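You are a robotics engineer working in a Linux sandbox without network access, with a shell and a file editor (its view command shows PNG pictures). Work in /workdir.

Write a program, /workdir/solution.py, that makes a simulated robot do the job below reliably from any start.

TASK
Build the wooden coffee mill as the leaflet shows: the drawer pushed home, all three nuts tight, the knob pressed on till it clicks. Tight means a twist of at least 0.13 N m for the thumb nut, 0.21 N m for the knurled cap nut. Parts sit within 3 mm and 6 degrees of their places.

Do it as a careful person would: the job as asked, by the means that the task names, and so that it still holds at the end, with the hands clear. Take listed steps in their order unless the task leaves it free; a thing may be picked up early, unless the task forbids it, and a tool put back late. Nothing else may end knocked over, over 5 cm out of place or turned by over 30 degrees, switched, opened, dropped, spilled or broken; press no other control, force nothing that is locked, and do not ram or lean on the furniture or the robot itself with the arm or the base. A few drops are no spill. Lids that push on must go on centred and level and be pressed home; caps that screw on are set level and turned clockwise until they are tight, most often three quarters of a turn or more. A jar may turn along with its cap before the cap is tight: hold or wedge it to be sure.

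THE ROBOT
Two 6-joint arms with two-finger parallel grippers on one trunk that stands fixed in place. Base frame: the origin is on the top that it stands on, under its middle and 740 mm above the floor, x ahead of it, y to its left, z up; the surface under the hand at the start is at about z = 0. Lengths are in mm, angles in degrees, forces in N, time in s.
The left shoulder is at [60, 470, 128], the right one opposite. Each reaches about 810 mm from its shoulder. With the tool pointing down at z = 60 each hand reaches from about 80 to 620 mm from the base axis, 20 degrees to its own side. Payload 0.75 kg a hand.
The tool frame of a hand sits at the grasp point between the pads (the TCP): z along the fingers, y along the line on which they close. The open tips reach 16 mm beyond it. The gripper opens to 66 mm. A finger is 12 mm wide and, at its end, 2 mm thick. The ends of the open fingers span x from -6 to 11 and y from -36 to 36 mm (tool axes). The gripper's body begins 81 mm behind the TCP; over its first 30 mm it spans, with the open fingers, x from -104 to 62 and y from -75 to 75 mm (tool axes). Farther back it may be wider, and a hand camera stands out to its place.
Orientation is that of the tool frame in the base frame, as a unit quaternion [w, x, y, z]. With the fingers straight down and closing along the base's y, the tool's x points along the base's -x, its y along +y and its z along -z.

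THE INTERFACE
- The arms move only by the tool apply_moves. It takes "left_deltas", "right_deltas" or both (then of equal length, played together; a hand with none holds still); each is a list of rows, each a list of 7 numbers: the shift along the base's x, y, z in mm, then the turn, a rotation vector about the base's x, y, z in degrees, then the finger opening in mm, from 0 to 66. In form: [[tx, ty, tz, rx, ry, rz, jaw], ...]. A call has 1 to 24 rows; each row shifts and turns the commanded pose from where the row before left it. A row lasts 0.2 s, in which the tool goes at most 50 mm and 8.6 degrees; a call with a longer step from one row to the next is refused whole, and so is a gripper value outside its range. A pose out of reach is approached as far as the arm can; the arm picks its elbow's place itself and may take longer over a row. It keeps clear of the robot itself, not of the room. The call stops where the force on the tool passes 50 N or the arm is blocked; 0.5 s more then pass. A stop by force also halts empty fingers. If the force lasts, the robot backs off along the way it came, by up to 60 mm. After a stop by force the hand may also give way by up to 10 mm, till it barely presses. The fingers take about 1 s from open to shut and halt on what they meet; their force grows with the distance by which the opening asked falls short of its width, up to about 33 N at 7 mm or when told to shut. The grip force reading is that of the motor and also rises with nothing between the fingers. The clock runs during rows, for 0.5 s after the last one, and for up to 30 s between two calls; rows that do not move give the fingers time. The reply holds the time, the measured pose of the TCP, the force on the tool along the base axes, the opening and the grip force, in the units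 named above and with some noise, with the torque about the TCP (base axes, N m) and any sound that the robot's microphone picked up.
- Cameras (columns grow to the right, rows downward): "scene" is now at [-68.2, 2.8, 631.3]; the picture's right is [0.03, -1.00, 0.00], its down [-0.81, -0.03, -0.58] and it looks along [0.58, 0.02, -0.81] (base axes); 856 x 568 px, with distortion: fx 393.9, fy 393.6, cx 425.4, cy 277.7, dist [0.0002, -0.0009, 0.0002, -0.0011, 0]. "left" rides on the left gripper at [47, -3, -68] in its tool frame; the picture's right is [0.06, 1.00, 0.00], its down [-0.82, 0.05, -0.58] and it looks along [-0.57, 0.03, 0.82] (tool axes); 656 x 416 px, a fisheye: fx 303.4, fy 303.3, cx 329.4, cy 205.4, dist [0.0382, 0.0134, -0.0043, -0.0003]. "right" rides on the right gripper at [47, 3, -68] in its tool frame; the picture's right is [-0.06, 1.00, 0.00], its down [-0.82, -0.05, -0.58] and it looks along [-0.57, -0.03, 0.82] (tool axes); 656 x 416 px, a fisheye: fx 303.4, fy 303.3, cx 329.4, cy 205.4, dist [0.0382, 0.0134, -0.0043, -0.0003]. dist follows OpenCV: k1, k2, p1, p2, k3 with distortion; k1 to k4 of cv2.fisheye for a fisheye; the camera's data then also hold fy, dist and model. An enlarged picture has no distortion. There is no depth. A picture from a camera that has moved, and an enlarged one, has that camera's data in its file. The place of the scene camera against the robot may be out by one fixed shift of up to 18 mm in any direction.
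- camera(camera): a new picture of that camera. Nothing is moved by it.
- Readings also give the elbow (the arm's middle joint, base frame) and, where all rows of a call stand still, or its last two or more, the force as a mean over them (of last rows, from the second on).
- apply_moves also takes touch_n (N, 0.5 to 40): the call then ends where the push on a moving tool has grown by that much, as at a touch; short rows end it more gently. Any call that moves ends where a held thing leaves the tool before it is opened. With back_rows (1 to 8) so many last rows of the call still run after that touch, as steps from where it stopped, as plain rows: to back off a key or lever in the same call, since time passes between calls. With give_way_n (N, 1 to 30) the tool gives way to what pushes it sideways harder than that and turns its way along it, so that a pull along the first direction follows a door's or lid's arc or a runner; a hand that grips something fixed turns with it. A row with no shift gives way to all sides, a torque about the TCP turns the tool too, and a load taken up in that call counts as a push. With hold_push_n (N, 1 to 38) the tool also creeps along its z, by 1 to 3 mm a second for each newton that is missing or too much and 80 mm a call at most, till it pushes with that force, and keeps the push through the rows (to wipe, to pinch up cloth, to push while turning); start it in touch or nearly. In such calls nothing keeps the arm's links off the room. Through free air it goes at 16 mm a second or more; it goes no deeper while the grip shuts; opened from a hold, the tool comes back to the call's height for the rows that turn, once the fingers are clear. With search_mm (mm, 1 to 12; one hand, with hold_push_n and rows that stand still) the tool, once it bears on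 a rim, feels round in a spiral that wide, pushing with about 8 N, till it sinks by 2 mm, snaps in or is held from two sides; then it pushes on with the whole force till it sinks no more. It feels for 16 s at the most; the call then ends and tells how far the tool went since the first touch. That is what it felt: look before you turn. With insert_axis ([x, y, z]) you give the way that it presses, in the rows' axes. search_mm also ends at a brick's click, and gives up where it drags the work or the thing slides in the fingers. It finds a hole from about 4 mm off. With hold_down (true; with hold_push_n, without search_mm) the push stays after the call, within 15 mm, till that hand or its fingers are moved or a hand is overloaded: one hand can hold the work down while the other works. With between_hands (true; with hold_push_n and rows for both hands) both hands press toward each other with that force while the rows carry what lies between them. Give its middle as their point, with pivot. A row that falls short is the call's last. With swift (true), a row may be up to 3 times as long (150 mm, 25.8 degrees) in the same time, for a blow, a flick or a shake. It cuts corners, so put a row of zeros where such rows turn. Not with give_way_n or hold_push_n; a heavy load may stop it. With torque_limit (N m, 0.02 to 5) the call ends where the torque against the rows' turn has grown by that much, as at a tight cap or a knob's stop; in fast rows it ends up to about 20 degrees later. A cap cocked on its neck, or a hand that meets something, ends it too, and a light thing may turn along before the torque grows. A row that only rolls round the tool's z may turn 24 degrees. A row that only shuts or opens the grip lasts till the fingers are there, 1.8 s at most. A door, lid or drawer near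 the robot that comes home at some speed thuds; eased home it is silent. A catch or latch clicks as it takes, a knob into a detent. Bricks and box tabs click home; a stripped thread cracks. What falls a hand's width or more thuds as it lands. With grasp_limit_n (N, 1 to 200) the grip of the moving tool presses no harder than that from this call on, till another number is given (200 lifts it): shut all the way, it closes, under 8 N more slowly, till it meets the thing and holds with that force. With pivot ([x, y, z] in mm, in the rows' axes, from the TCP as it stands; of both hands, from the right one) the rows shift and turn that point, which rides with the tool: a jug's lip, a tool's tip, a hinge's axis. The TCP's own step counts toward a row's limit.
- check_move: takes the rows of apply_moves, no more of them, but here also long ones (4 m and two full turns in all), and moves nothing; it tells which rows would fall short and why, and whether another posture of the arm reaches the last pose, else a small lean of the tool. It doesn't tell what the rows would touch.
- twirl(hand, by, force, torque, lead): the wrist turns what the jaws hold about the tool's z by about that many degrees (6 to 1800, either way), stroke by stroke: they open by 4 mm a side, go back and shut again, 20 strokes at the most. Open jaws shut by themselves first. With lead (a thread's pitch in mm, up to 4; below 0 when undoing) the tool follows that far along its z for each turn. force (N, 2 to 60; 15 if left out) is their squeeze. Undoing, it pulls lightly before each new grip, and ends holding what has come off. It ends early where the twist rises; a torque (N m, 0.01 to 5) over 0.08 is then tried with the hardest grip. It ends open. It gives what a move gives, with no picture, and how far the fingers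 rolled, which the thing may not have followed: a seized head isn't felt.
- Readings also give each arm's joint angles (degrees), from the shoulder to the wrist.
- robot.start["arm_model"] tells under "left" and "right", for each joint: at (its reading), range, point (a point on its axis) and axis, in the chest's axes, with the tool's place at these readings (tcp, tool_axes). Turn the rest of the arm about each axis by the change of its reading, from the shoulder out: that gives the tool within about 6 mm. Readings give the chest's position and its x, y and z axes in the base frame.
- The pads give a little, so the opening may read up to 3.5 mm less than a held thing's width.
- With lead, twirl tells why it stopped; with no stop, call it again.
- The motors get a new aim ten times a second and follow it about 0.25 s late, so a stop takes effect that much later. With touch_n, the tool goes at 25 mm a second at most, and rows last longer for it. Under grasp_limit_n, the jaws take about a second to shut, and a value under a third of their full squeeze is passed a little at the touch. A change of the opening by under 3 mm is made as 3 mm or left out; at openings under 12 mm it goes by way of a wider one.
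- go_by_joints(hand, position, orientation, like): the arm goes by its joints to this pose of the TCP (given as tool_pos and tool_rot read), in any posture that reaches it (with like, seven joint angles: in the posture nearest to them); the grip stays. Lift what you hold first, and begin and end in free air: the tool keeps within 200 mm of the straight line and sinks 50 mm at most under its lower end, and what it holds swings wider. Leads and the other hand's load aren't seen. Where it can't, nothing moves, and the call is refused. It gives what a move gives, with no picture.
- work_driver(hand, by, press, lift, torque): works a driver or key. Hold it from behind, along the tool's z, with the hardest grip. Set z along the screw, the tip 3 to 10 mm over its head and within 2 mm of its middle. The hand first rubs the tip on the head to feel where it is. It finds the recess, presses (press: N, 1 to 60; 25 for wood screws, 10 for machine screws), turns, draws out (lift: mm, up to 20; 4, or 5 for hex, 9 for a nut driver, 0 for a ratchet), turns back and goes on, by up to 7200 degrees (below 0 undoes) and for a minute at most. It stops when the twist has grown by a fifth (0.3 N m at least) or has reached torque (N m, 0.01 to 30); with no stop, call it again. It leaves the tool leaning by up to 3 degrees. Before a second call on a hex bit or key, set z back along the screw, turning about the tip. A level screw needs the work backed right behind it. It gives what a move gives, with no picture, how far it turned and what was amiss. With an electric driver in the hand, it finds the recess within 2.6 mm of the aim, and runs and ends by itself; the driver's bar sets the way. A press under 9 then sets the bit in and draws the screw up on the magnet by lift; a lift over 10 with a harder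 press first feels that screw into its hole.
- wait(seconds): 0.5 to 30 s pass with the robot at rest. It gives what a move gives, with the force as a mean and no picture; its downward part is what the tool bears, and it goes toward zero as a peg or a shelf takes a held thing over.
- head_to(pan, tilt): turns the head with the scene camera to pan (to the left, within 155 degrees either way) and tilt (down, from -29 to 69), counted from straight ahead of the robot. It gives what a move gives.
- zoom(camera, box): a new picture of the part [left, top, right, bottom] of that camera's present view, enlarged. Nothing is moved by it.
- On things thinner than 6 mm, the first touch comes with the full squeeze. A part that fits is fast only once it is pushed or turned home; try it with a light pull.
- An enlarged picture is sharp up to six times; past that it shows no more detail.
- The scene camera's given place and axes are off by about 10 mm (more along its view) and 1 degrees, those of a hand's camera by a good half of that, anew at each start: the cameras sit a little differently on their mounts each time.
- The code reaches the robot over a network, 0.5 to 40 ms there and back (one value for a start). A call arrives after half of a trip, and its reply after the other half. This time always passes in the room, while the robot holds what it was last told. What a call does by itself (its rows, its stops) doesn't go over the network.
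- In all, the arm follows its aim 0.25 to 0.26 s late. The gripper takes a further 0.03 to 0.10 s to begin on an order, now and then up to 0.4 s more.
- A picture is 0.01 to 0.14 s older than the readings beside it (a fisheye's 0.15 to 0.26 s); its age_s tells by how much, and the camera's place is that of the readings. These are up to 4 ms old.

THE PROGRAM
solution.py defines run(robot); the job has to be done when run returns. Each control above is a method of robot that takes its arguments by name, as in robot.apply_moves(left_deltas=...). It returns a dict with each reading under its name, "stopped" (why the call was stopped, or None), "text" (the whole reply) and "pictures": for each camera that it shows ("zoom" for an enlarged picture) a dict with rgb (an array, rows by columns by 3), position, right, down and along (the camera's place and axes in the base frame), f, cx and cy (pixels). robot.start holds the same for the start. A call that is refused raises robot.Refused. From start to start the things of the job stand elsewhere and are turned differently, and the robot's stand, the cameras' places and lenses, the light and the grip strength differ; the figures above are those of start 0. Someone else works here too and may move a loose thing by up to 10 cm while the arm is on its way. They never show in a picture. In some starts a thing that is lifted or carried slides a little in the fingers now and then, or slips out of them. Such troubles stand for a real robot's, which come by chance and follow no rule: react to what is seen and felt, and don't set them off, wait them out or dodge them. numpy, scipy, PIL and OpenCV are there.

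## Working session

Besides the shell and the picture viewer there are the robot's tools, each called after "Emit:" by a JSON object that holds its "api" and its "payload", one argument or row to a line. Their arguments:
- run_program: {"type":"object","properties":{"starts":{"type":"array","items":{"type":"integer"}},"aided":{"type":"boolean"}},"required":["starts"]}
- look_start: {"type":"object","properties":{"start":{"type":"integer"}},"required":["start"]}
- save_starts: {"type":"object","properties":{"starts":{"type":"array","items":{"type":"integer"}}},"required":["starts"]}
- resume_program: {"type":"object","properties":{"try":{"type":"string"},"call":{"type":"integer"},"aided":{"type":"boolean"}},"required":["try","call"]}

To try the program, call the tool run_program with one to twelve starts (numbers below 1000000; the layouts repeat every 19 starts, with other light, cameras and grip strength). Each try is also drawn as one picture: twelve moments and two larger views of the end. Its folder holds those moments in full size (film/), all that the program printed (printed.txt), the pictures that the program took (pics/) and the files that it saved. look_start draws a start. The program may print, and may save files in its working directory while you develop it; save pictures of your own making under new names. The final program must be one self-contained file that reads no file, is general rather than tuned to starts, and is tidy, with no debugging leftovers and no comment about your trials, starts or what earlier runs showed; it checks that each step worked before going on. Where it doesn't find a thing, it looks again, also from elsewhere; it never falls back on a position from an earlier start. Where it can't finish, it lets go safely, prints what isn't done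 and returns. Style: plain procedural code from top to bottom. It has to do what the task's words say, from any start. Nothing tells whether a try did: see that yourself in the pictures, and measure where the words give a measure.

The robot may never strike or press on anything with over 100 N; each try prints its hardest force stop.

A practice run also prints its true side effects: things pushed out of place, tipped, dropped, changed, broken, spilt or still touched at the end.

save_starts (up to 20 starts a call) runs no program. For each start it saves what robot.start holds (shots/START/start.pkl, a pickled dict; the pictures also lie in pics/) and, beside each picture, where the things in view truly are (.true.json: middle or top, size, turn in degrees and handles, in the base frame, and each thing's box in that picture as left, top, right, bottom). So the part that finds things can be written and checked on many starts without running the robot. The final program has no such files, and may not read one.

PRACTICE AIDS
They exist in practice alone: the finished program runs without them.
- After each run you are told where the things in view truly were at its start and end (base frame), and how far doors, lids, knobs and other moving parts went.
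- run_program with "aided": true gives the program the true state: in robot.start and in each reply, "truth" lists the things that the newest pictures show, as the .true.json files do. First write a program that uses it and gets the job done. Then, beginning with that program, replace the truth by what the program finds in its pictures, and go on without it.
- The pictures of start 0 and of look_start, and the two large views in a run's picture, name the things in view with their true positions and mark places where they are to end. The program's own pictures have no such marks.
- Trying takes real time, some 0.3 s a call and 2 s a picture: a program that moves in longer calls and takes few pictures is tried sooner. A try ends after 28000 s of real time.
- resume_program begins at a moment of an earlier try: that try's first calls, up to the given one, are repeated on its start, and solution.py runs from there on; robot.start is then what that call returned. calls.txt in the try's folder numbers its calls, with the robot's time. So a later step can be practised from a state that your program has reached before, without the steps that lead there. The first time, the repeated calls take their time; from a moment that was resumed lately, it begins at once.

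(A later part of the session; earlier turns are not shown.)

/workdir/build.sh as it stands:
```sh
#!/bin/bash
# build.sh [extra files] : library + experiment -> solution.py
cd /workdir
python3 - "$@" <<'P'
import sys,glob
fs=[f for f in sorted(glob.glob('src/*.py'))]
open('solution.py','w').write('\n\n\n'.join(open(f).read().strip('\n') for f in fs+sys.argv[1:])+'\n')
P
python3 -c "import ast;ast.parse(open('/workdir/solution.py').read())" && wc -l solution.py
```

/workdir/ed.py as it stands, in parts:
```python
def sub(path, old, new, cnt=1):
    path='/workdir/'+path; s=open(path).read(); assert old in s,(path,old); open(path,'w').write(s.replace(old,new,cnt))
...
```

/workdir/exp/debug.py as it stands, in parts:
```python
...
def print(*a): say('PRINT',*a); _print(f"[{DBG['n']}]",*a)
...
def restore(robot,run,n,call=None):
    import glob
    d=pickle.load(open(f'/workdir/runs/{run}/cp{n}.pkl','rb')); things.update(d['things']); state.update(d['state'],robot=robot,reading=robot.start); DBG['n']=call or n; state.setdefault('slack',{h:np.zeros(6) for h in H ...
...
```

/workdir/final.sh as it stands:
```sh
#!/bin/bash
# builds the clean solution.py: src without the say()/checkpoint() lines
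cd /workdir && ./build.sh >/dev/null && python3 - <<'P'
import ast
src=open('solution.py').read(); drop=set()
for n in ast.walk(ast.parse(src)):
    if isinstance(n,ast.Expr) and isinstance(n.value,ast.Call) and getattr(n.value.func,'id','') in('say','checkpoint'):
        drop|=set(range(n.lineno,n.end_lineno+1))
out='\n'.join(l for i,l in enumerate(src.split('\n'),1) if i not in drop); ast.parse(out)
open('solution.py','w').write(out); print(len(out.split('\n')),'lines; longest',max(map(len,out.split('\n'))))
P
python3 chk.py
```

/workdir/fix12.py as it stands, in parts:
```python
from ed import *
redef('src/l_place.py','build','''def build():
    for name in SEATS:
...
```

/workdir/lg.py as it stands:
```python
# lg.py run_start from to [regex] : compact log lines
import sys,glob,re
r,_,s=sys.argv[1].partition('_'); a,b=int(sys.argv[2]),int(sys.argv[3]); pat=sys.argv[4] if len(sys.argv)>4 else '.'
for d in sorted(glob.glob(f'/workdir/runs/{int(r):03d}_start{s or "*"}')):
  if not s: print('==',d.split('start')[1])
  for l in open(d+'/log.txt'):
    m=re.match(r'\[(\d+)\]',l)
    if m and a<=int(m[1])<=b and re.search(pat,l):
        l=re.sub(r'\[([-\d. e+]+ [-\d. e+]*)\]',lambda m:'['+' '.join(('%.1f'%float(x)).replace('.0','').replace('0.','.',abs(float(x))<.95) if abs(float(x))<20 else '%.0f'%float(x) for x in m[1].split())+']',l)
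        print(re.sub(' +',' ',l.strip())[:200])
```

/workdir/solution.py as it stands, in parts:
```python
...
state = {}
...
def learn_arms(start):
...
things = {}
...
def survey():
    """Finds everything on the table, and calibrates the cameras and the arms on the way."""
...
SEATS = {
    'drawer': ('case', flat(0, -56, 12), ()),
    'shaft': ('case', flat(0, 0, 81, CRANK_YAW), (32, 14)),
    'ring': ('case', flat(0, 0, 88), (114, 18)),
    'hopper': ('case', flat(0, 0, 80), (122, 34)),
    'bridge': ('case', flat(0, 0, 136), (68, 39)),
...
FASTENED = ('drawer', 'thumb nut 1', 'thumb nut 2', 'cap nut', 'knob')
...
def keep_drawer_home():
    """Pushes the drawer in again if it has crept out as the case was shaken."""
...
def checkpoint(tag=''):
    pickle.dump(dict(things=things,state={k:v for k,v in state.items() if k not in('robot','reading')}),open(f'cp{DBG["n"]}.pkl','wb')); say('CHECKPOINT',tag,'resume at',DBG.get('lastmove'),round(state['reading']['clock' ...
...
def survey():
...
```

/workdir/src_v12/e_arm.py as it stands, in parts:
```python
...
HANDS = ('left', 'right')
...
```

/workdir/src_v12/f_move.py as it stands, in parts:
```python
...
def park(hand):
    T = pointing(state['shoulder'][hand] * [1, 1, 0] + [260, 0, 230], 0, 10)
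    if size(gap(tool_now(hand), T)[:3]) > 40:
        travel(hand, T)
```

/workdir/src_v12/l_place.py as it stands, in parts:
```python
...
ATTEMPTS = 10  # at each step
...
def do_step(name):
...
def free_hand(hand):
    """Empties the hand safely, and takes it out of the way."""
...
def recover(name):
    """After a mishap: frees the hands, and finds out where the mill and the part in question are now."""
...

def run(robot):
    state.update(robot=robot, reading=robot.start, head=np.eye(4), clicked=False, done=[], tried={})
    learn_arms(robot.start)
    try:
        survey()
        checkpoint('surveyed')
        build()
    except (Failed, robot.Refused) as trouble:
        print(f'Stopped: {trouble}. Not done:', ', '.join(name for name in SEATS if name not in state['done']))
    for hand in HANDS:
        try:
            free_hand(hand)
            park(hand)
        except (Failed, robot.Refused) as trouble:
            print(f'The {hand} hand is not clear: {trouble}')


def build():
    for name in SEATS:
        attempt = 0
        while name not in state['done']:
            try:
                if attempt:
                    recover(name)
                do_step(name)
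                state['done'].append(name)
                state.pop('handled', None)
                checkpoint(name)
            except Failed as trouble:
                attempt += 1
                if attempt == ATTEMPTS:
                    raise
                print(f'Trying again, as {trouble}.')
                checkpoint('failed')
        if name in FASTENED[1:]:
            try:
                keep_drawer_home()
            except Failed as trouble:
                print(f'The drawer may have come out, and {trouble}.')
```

```bash
cd /workdir && cat src/a_head.py src/k_nuts.py
```

```text
import itertools

import cv2
import numpy as np
from scipy import ndimage, optimize
from scipy.spatial.transform import Rotation

X, Y, Z = np.eye(3)


# ---------------------------------------------------------------- poses (4 x 4 matrices; mm and degrees)

def unit(v):
    v = np.asarray(v, float)
    return v / (np.linalg.norm(v, axis=-1, keepdims=True) + 1e-12)


def pose(place=(0, 0, 0), turn=(0, 0, 0)):
    T = np.eye(4)
    T[:3, :3] = Rotation.from_rotvec(np.array(turn, float), degrees=True).as_matrix()
    T[:3, 3] = place
    return T


def flat(x, y, z, yaw=0.0):
    return pose((x, y, z), (0, 0, yaw))


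def inv(T):
    return np.linalg.inv(T)


def carry(T, points):
    points = np.asarray(points, float)
    return points @ T[..., :3, :3].swapaxes(-1, -2) + (T[..., None, :3, 3] if T.ndim > 2 else T[:3, 3])


def nudge(T, step):
    """T shifted by step[:3] and turned about its own origin by the rotation vector step[3:]."""
    out = pose(turn=step[3:]) @ T
    out[:3, 3] = T[:3, 3] + step[:3]
    return out


def gap(A, B):
    """The step that nudges A onto B."""
    turn = Rotation.from_matrix(B[:3, :3] @ A[:3, :3].T).as_rotvec(degrees=True)
    return np.r_[B[:3, 3] - A[:3, 3], turn]


def lifted(T, height):
    return pose((0, 0, height)) @ T


def lifts(*heights):
    return [pose(height * Z) for height in heights]


def yaw_of(T):
    return np.degrees(np.arctan2(T[1, 0] - T[0, 1], T[0, 0] + T[1, 1]))


def tilt_of(T):
    return np.degrees(np.arccos(np.clip(T[2, 2], -1, 1)))


def wrap(angle, period=360.0):
    return (angle + period / 2) % period - period / 2


def heading(angle):
    a = np.radians(angle)
    return np.stack([np.cos(a), np.sin(a), 0 * a], -1)


def bearing(v):
    return np.degrees(np.arctan2(v[1], v[0]))


def size(v):
    return float(np.linalg.norm(v))

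# ---------------------------------------------------------------- the nuts

STROKE = 163.0  # the wrist rolls from this far one way to this far the other
THREAD = 1.2
NUT_OPENING = 34.5
HOLD = -16.0 * Z  # the force with which the other hand holds the case down
TWIST = {'thumb nut': 0.33, 'cap nut': 0.42}  # what the wrist should read; its friction is part of that


def roll_to(hand, angle, **options):
    return roll(hand, angle - angles_now(hand)[5], **options)


def twist_of(hand):
    return -np.array(reading(hand, 'ft_torque')) @ tool_now(hand)[:3, 2]


def see_nut(hand, name):
    close = hand_view(hand, dots_of(name), 25)
    see_mill([hand_view(hand), close])
    if see_seated(name, close, (0.7, 0.7, 2, 1, 1, 20), 3, FACETS[things[name]['kind']]) < 0.12:
        raise Failed(f'the {name} is not on its thread')
    say('nut', gap(seat_of(name), place_of(name)))


def centre_on(hand, name, within, pad=0.0):
    """Sets the open fingers round the nut, with its axis this far along their pads."""
    T = pointing(place_of(name)[:3, 3] * [1, 1, 0] + (seat_of(name)[2, 3] + 4 + TIP[2]) * Z,
                 bearing(-tool_now(hand)[:3, 0])) @ pose(-pad * X)
    miss = gap(T, tool_now(hand))
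    say('off', miss)
    if size(miss[:2]) > within or not -2.5 < miss[2] < 2.5 + 0.7 * height_of(name):
        settle(hand, T, within=1.0)
        relax(hand)
        say('off', gap(T, tool_now(hand)))


def start_nut(name):
    """Sets a nut on the end of its thread, where it sinks by a few mm. Returns the hand, which is still round it."""
    hand, _ = take(name)
    for wrist in (-150, -70, 10, -110):
        goals = turned_ways(name, seat_of(name))
        tools = tool_for(name, goals)
        costs = np.minimum(mill_effort(hand, np.array(lifts(5)) @ tools[:, None], NUT_OPENING), 50)
        lower_onto(hand, name, goals[np.argmin(costs + np.abs(angles_for(hand, tools)[:, 5] - wrist) / 10)],
                   SEATS[name][2], 2.0)
        sight(hand, name)
        miss, held = gap(seat_of(name), place_of(name)), things[name]['held'][1]
        say('rel', gap(seat_of(name), alike(name, place_of(name), seat_of(name))), 'held', held[:3, 3], tilt_of(held))
        if size(miss[:2]) < 2.4 and miss[2] < 7.8:
            note_place(name, seat=in_case(lifted(seat_of(name), miss[2])))
            if size(held[:2, 3]) > 2.5 or tilt_of(held) < 175:
                let_go(hand, name, seat=things[name]['seat'])
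                centre_on(hand, name, 0.0)
            return hand
        rise(hand, 20)
    raise Failed(f'the {name} does not go on its thread')


def grip_nut(hand, name, force):
    set_jaw(hand, 0, grasp_limit_n=force)
    if reading(hand, 'finger_gap') < 17:
        raise Failed(f'the fingers did not shut on the {name}')


def roll_back(hand, name):
    """Rolls the open fingers back round the nut, after a look that they are still centred on it."""
    see_nut(hand, name)
    centre_on(hand, name, 2.5)
    roll_to(hand, -STROKE)


def run_down(hand, name):
    """Turns a nut down its thread, stroke by stroke, till it bears."""
    for _ in range(14):
        if state['jaw'][hand]:
            centre_on(hand, name, 2.0)
            grip_nut(hand, name, 15)
        before, height = angles_now(hand)[5], height_of(name)
        stopped = roll_to(hand, STROKE, step=23.5 if height > 2 else 12, torque_limit=0.1)['stopped']
        if stopped and name != 'cap nut':
            press(other(hand), angles_now(other(hand)), HOLD)
        set_jaw(hand, NUT_OPENING)
        note_place(name, seat=in_case(lifted(seat_of(name), max(0, height - THREAD * (angles_now(hand)[5] - before) / 360))))
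        roll_back(hand, name)
        if stopped and height_of(name) < 4.5:
            return
    raise Failed(f'the {name} does not run down its thread')


def tighten(hand, name):
    wanted = TWIST[things[name]['kind']]
    for _ in range(6):
        see_nut(hand, name)
        centre_on(hand, name, 1.2, 2.0)
        grip_nut(hand, name, 200)
        firm, twists = reading(hand, 'finger_gap'), [0.0]
        while twists[-1] < wanted and angles_now(hand)[5] < STROKE - 10 and reading(hand, 'finger_gap') > firm - 2:
            roll(hand, 8, 4.1)
            twists.append(twist_of(hand))
        say('twists', (100 * np.array(twists)).round())
        roll(hand, -3)
        set_jaw(hand, NUT_OPENING)
        if twists[-1] >= wanted:
            return
        roll_back(hand, name)
    raise Failed(f'the {name} does not get tight')


def reach_nut(hand, name, wrist):
    """Brings the open fingers down round a nut on its thread, with the wrist rolled this far."""
    def aim(height):
        at = place_of(name)[:3, 3]
        return pointing(at + (height + 4 + TIP[2]) * Z, bearing(at - state['shoulder'][hand]) - wrist)

    park(other(hand))
    state['jaw'][hand] = NUT_OPENING
    travel(hand, aim(30))
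    see_nut(hand, name)
    creep(hand, aim(0), -Z, 2.0)
    centre_on(hand, name, 1.5)


def brace(hand, name, spots, pitches):
    """Brings the shut fingertips to the handiest of these spots, clear of the other hand that is to turn the nut.

    A spot is a point in the case's frame, the side from which the fingers come, and a cost.
    """
    case = place_of('case')
    ways = [(pointing(point, side + 180, pitch), cost) for point, side, cost in spots for pitch in pitches]
    rolls = np.array(spun(np.eye(4), ROUND)) @ pose(-TIP)
    poses, costs = np.concatenate([case @ T @ rolls for T, _ in ways]), np.repeat([cost for _, cost in ways], len(rolls))
    costs = costs + poor_sight(hand, poses @ pose(-50 * Z), carry(case, 110 * Z))
    swept = [lathe([(0, 0), (28, 0), (32, 17), (70, 77), (112, 100), (112, 212), (0, 212)], seat_of(name), spacing=8)]
    for some in np.array_split(np.argsort(costs + strain(hand, poses))[:4000], 8):
        totals = costs[some] + mill_effort(hand, np.stack([poses[some], poses[some] @ pose(-50 * Z)], 1), 0.0)
        totals += beyond(-clearance(hand_solids(0), poses[some], swept), -22, -12)
        if totals.min() < np.inf:
            break
    else:
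        raise Failed('the other hand does not reach the mill')
    T = in_case(poses[some[totals.argmin()]])
    say('bar', totals.min(), angles_for(hand, case @ T), 180 - tilt_of(case @ T), T[:3, 3])
    travel(hand, case @ T @ pose(-50 * Z))
    see_mill([hand_view(hand)], 15)
    set_jaw(hand, 0)
    T = place_of('case') @ T
    creep(hand, T, T[:3, 2], 2.0, 25.0)
    note_place('case', at=case)


def bar_crank(hand):
    """Sets the fingers in the crank's way, so that the shaft can't turn along with the cap nut."""
    crank = things['crank']['seat']
    spots = [(carry(crank, 5 * Z) + 70 * heading(side), side, 0.0) for side in ROUND if abs(wrap(side - yaw_of(crank))) > 30]
    brace(hand, 'cap nut', spots, (55, 62, 70, 78))


def hold_case(hand, name):
    """Presses on the case's top, so that the case can't turn along with a thumb nut. A corner holds worst."""
    points = [(i * x, j * y, 86) for x, y in ((12, 47), (33, 46), (49, 44), (51, 25)) for i in (-1, 1) for j in (-1, 1)]
    spots = [(point, bearing(point) + side, min(map(abs, point)) / 22) for point in points for side in range(-60, 61, 20)]
    brace(hand, name, spots, (42, 50, 58, 66))
    creep(hand, lifted(tool_now(hand), -14), -Z, give=3.0)
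    press(hand, angles_now(hand), HOLD)


def unbrace(hand):
    press(hand, angles_now(hand), 0 * Z)
    relax(hand)
    back_off(hand, 60)


def note_crank(yaw):
    """Notes which way the crank points in the case's frame; the shaft and the knob turn with it."""
    note_place('shaft', seat=SEATS['shaft'][1] @ flat(0, 0, 0, yaw - CRANK_YAW))
    for name in ('crank', 'knob'):
        if 'seat' in things[name]:
            note_place(name, seat=in_case(seat_of(name)))


def see_crank():
    """Finds which way the crank points."""
    for hand in lookouts(seat_of('crank')[:3, 3]):
        view = hand_view(hand)
        see_mill([view], 20)
        poses = [seat_of('crank') @ flat(0, 0, 0, yaw) for yaw in range(0, 360, 3)]
        solids = SHAPES['crank'] + placed(SHAPES['knob'], SEATS['knob'][1]) * ('seat' in things['knob'])
        at, share = fit_among(solids, poses, view, 2.0, (0.5, 0.5, 0.5, 0.7, 0.7, 6), solids_around('crank', 'knob'))
        say('crank', share, yaw_of(at), yaw_of(in_case(at)))
        if share > 0.14:
            return note_crank(yaw_of(in_case(at)))
    raise Failed('the crank is not where it was')


def turn_crank(yaw, within):
    """Turns the shaft by the tight cap nut till the crank points this way in the case's frame."""
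    hand = nearer_hand(seat_of('crank')[:3, 3])
    for _ in range(4):
        see_crank()
        turn = wrap(yaw_of(things['crank']['seat']) - yaw)
        if abs(turn) < within:
            return
        reach_nut(hand, 'cap nut', -turn / 2)
        set_jaw(hand, 0, grasp_limit_n=15)
        roll(hand, turn, 6.0)
        set_jaw(hand, NUT_OPENING, grasp_limit_n=200)
        note_crank(yaw)
        rise(hand, 30)
    raise Failed('the crank does not turn')


def corner_toward(hand):
    """The way, in the case's frame, to that corner of its base which is nearest to the hand's shoulder."""
    toward = bearing(carry(inv(place_of('case')), state['shoulder'][hand]))
    return toward - wrap(toward - 45, 90)


def screw_on(name):
    if 'seat' in things[name]:
        hand = nearer_hand(seat_of(name)[:3, 3])
        reach_nut(hand, name, -150)
    else:
        hand = start_nut(name)
    if name == 'cap nut':
        bar_crank(other(hand))
    else:
        hold_case(other(hand), name)
    try:
        run_down(hand, name)
        tighten(hand, name)
    finally:
        unbrace(other(hand))
    rise(hand, 50)
    if name == 'cap nut':
        park(other(hand))
        see_crank()


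def put_knob():
    hand = nearer_hand(place_of('knob')[:3, 3])
    if plan_for('knob', place_of('knob'))[0] > 8:
        turn_crank(corner_toward(hand), 10)
    state['clicked'] = False
    slide_on('knob')


def press_knob():
    """Presses harder and harder till the knob clicks. It is over a corner of the base then, so the mill won't tip."""
    hand = nearer_hand(seat_of('crank')[:3, 3])
    turn_crank(corner_toward(hand), 8)

    def aim(height):
        return pointing(carry(seat_of('knob'), (KNOB_HEIGHT + height) * Z), bearing(-T[:3, 0])) @ pose(-TIP)

    cost, _, T = easiest(hand, fingertips(carry(seat_of('knob'), (KNOB_HEIGHT + 4) * Z), [0]), lifts(0, 25))
    if cost == np.inf:
        raise Failed('no hand gets over the knob')
    travel(hand, aim(28))
    close = hand_view(hand, dots_of('knob'), 20)
    see_mill([hand_view(hand), close])
    see_seated('crank', close)
    set_jaw(hand, 0)
    creep(hand, aim(8), -Z, 2.0)
    settle(hand, aim(8))
    creep(hand, aim(-6), -Z, give=3.0)
    angles = angles_now(hand)
    say('contact', gap(aim(0), tool_now(hand)))
    for force in range(4, 53, 4):
        if press(hand, angles, -force * Z)['stopped'] or state['clicked']:
            break
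    say('pressed', force, gap(tool_at(hand, angles), tool_now(hand)))
    press(hand, angles, 0 * Z)
    relax(hand)
    rise(hand, 30)
    if not state['clicked']:
        raise Failed('the knob does not click')
```

View /workdir/runs/037_start48/film.png

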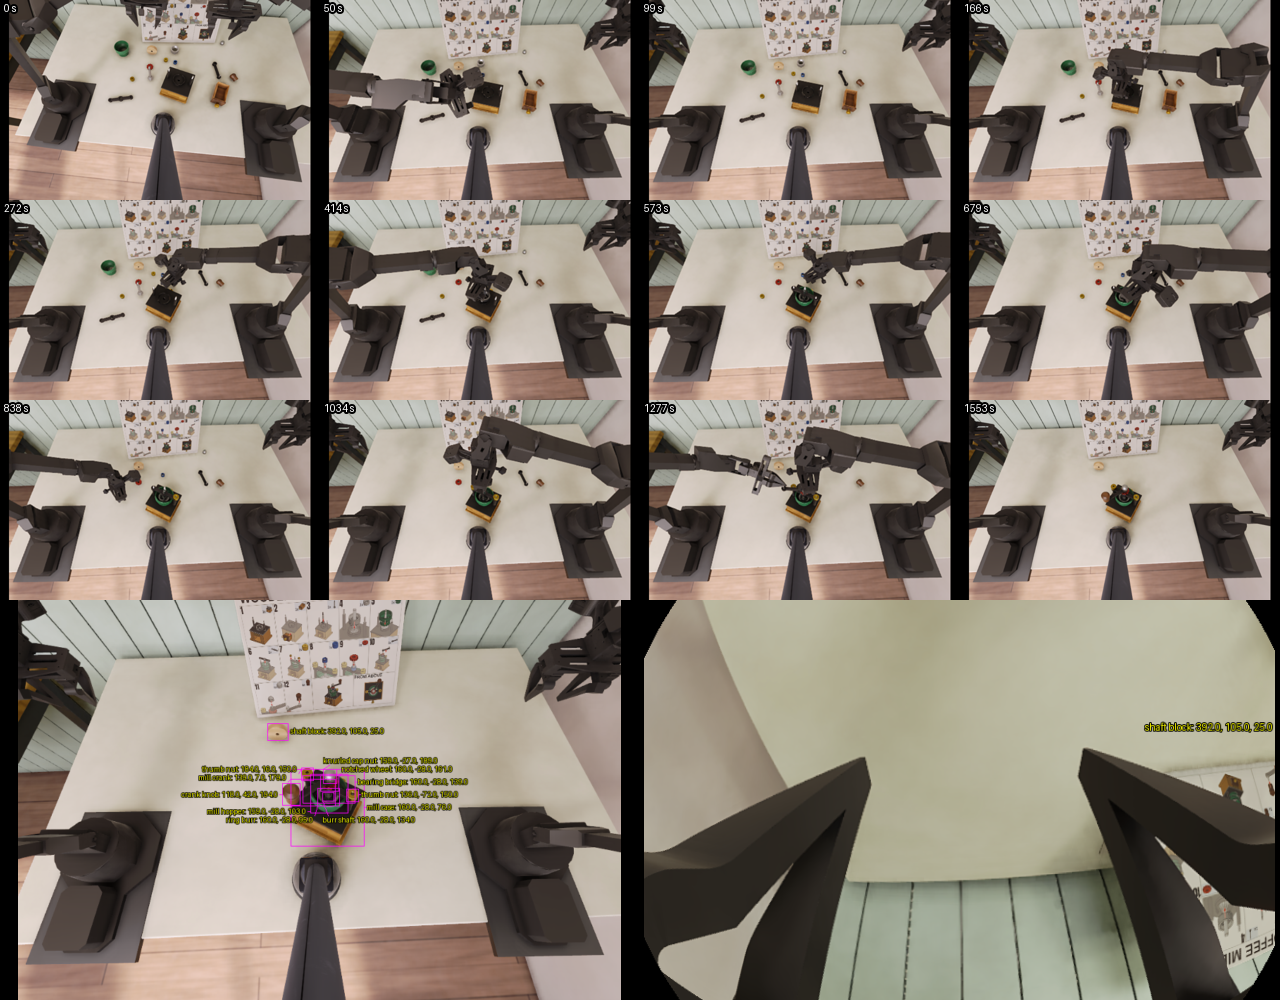

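```bash
cd /workdir && cat > exp/res.py <<'E'
def _run(robot):
    restore(robot,'036_start33',879,878)
    try:
        recover('knob'); build()
    except Failed as e: print('FAILED',e)
    for hand in HANDS: free_hand(hand); park(hand)
E
./build.sh exp/debug.py exp/full.py exp/res.py; grep CHECKPOINT runs/036_start33/log.txt | tail -12; ls runs/036_start33 | head -30
```

```text
2693 solution.py
[690] CHECKPOINT crank resume at 688 1108.1
[832] CHECKPOINT cap nut resume at 830 1339.4
[858] CHECKPOINT failed resume at 857 1397.8
[871] CHECKPOINT failed resume at 870 1425.8
[879] CHECKPOINT failed resume at 878 1447.7
[887] CHECKPOINT failed resume at 886 1470.3
[895] CHECKPOINT failed resume at 894 1491.5
[903] CHECKPOINT failed resume at 902 1513.7
[911] CHECKPOINT failed resume at 910 1535.1
[919] CHECKPOINT failed resume at 918 1557.2
[927] CHECKPOINT failed resume at 926 1579.0
[936] CHECKPOINT  resume at 936 1609.4
calls.txt
cp201.pkl
cp238.pkl
cp284.pkl
cp327.pkl
cp364.pkl
cp465.pkl
cp575.pkl
cp618.pkl
cp652.pkl
cp69.pkl
cp690.pkl
cp832.pkl
cp858.pkl
cp871.pkl
cp879.pkl
cp887.pkl
cp895.pkl
cp903.pkl
cp911.pkl
cp919.pkl
cp927.pkl
cp936.pkl
film
film.png
log.pkl
log.txt
pics
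printed.txt
solution.py
```

Emit:
{"api": "resume_program", "payload": {
  "try": "036_start33",
  "call": 878,
  "aided": true
}}

```text
start 33: the program ran to its end; ended at 1720 s after 143 calls; force stops 0; side effects: none; picture: runs/038_start33/film.png
truly, at the start (base frame, mm): mill case middle [214.0, 66.0, 72.0], turned -75.0 degrees; burr shaft middle [98.0, -50.0, 49.0], turned 147.0 degrees; ring burr middle [118.0, 252.0, 3.0], turned -175.0 degrees; mill hopper middle [257.0, 430.0, 19.0], turned 29.0 degrees; bearing bridge middle [3.0, 295.0, -1.0], turned -108.0 degrees; nylon collar middle [194.0, -265.0, 0.0], turned -140.0 degrees; notched wheel middle [225.0, -68.0, -2.0], turned 125.0 degrees; mill crank middle [308.0, -78.0, 6.0], turned 123.0 degrees; mill drawer middle [70.0, -158.0, 14.0], turned -102.0 degrees; thumb nut middle [163.0, 184.0, 0.0], turned -161.0 degrees; thumb nut middle [210.0, 268.0, 0.0], turned 146.0 degrees; knurled cap nut middle [344.0, -230.0, 3.0], turned 150.0 degrees; crank knob middle [102.0, 168.0, 8.0], turned 176.0 degrees; shaft block middle [285.0, 201.0, 2.0], turned -79.0 degrees; leaflet middle [522.0, 135.0, 126.0], turned -73.0 degrees
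truly, at the end (base frame, mm): mill case middle [229.0, 64.0, 72.0], turned -8.0 degrees; burr shaft middle [229.0, 64.0, 130.0], turned 104.0 degrees; ring burr middle [229.0, 64.0, 91.0], turned -9.0 degrees; mill hopper middle [230.0, 64.0, 99.0], turned 1.0 degrees; bearing bridge middle [229.0, 64.0, 135.0], turned -9.0 degrees; nylon collar middle [229.0, 64.0, 146.0], turned -99.0 degrees; notched wheel middle [229.0, 64.0, 157.0], turned -104.0 degrees; mill crank middle [253.0, 96.0, 175.0], turned 53.0 degrees; mill drawer middle [225.0, 41.0, 26.0], turned -8.0 degrees; thumb nut middle [279.0, 57.0, 146.0], turned 105.0 degrees; thumb nut middle [180.0, 72.0, 146.0], turned -125.0 degrees; knurled cap nut middle [229.0, 64.0, 185.0], turned -79.0 degrees; crank knob middle [277.0, 128.0, 191.0], turned -97.0 degrees; shaft block middle [285.0, 201.0, 2.0], turned -79.0 degrees; leaflet middle [522.0, 135.0, 126.0], turned -73.0 degrees
[912] Trying again, as no grip brings the knob into the mill.
[1021] END drawer [-0.8  0.7 -0. ] yaw 0.0 tilt 0 @1021
[1021] real time 2172 {'go_by_joints': (5, 12), 'zoom': (18, 17), 'camera': (19, 18), 'apply_moves': (101, 239)} began 17:07:16
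```

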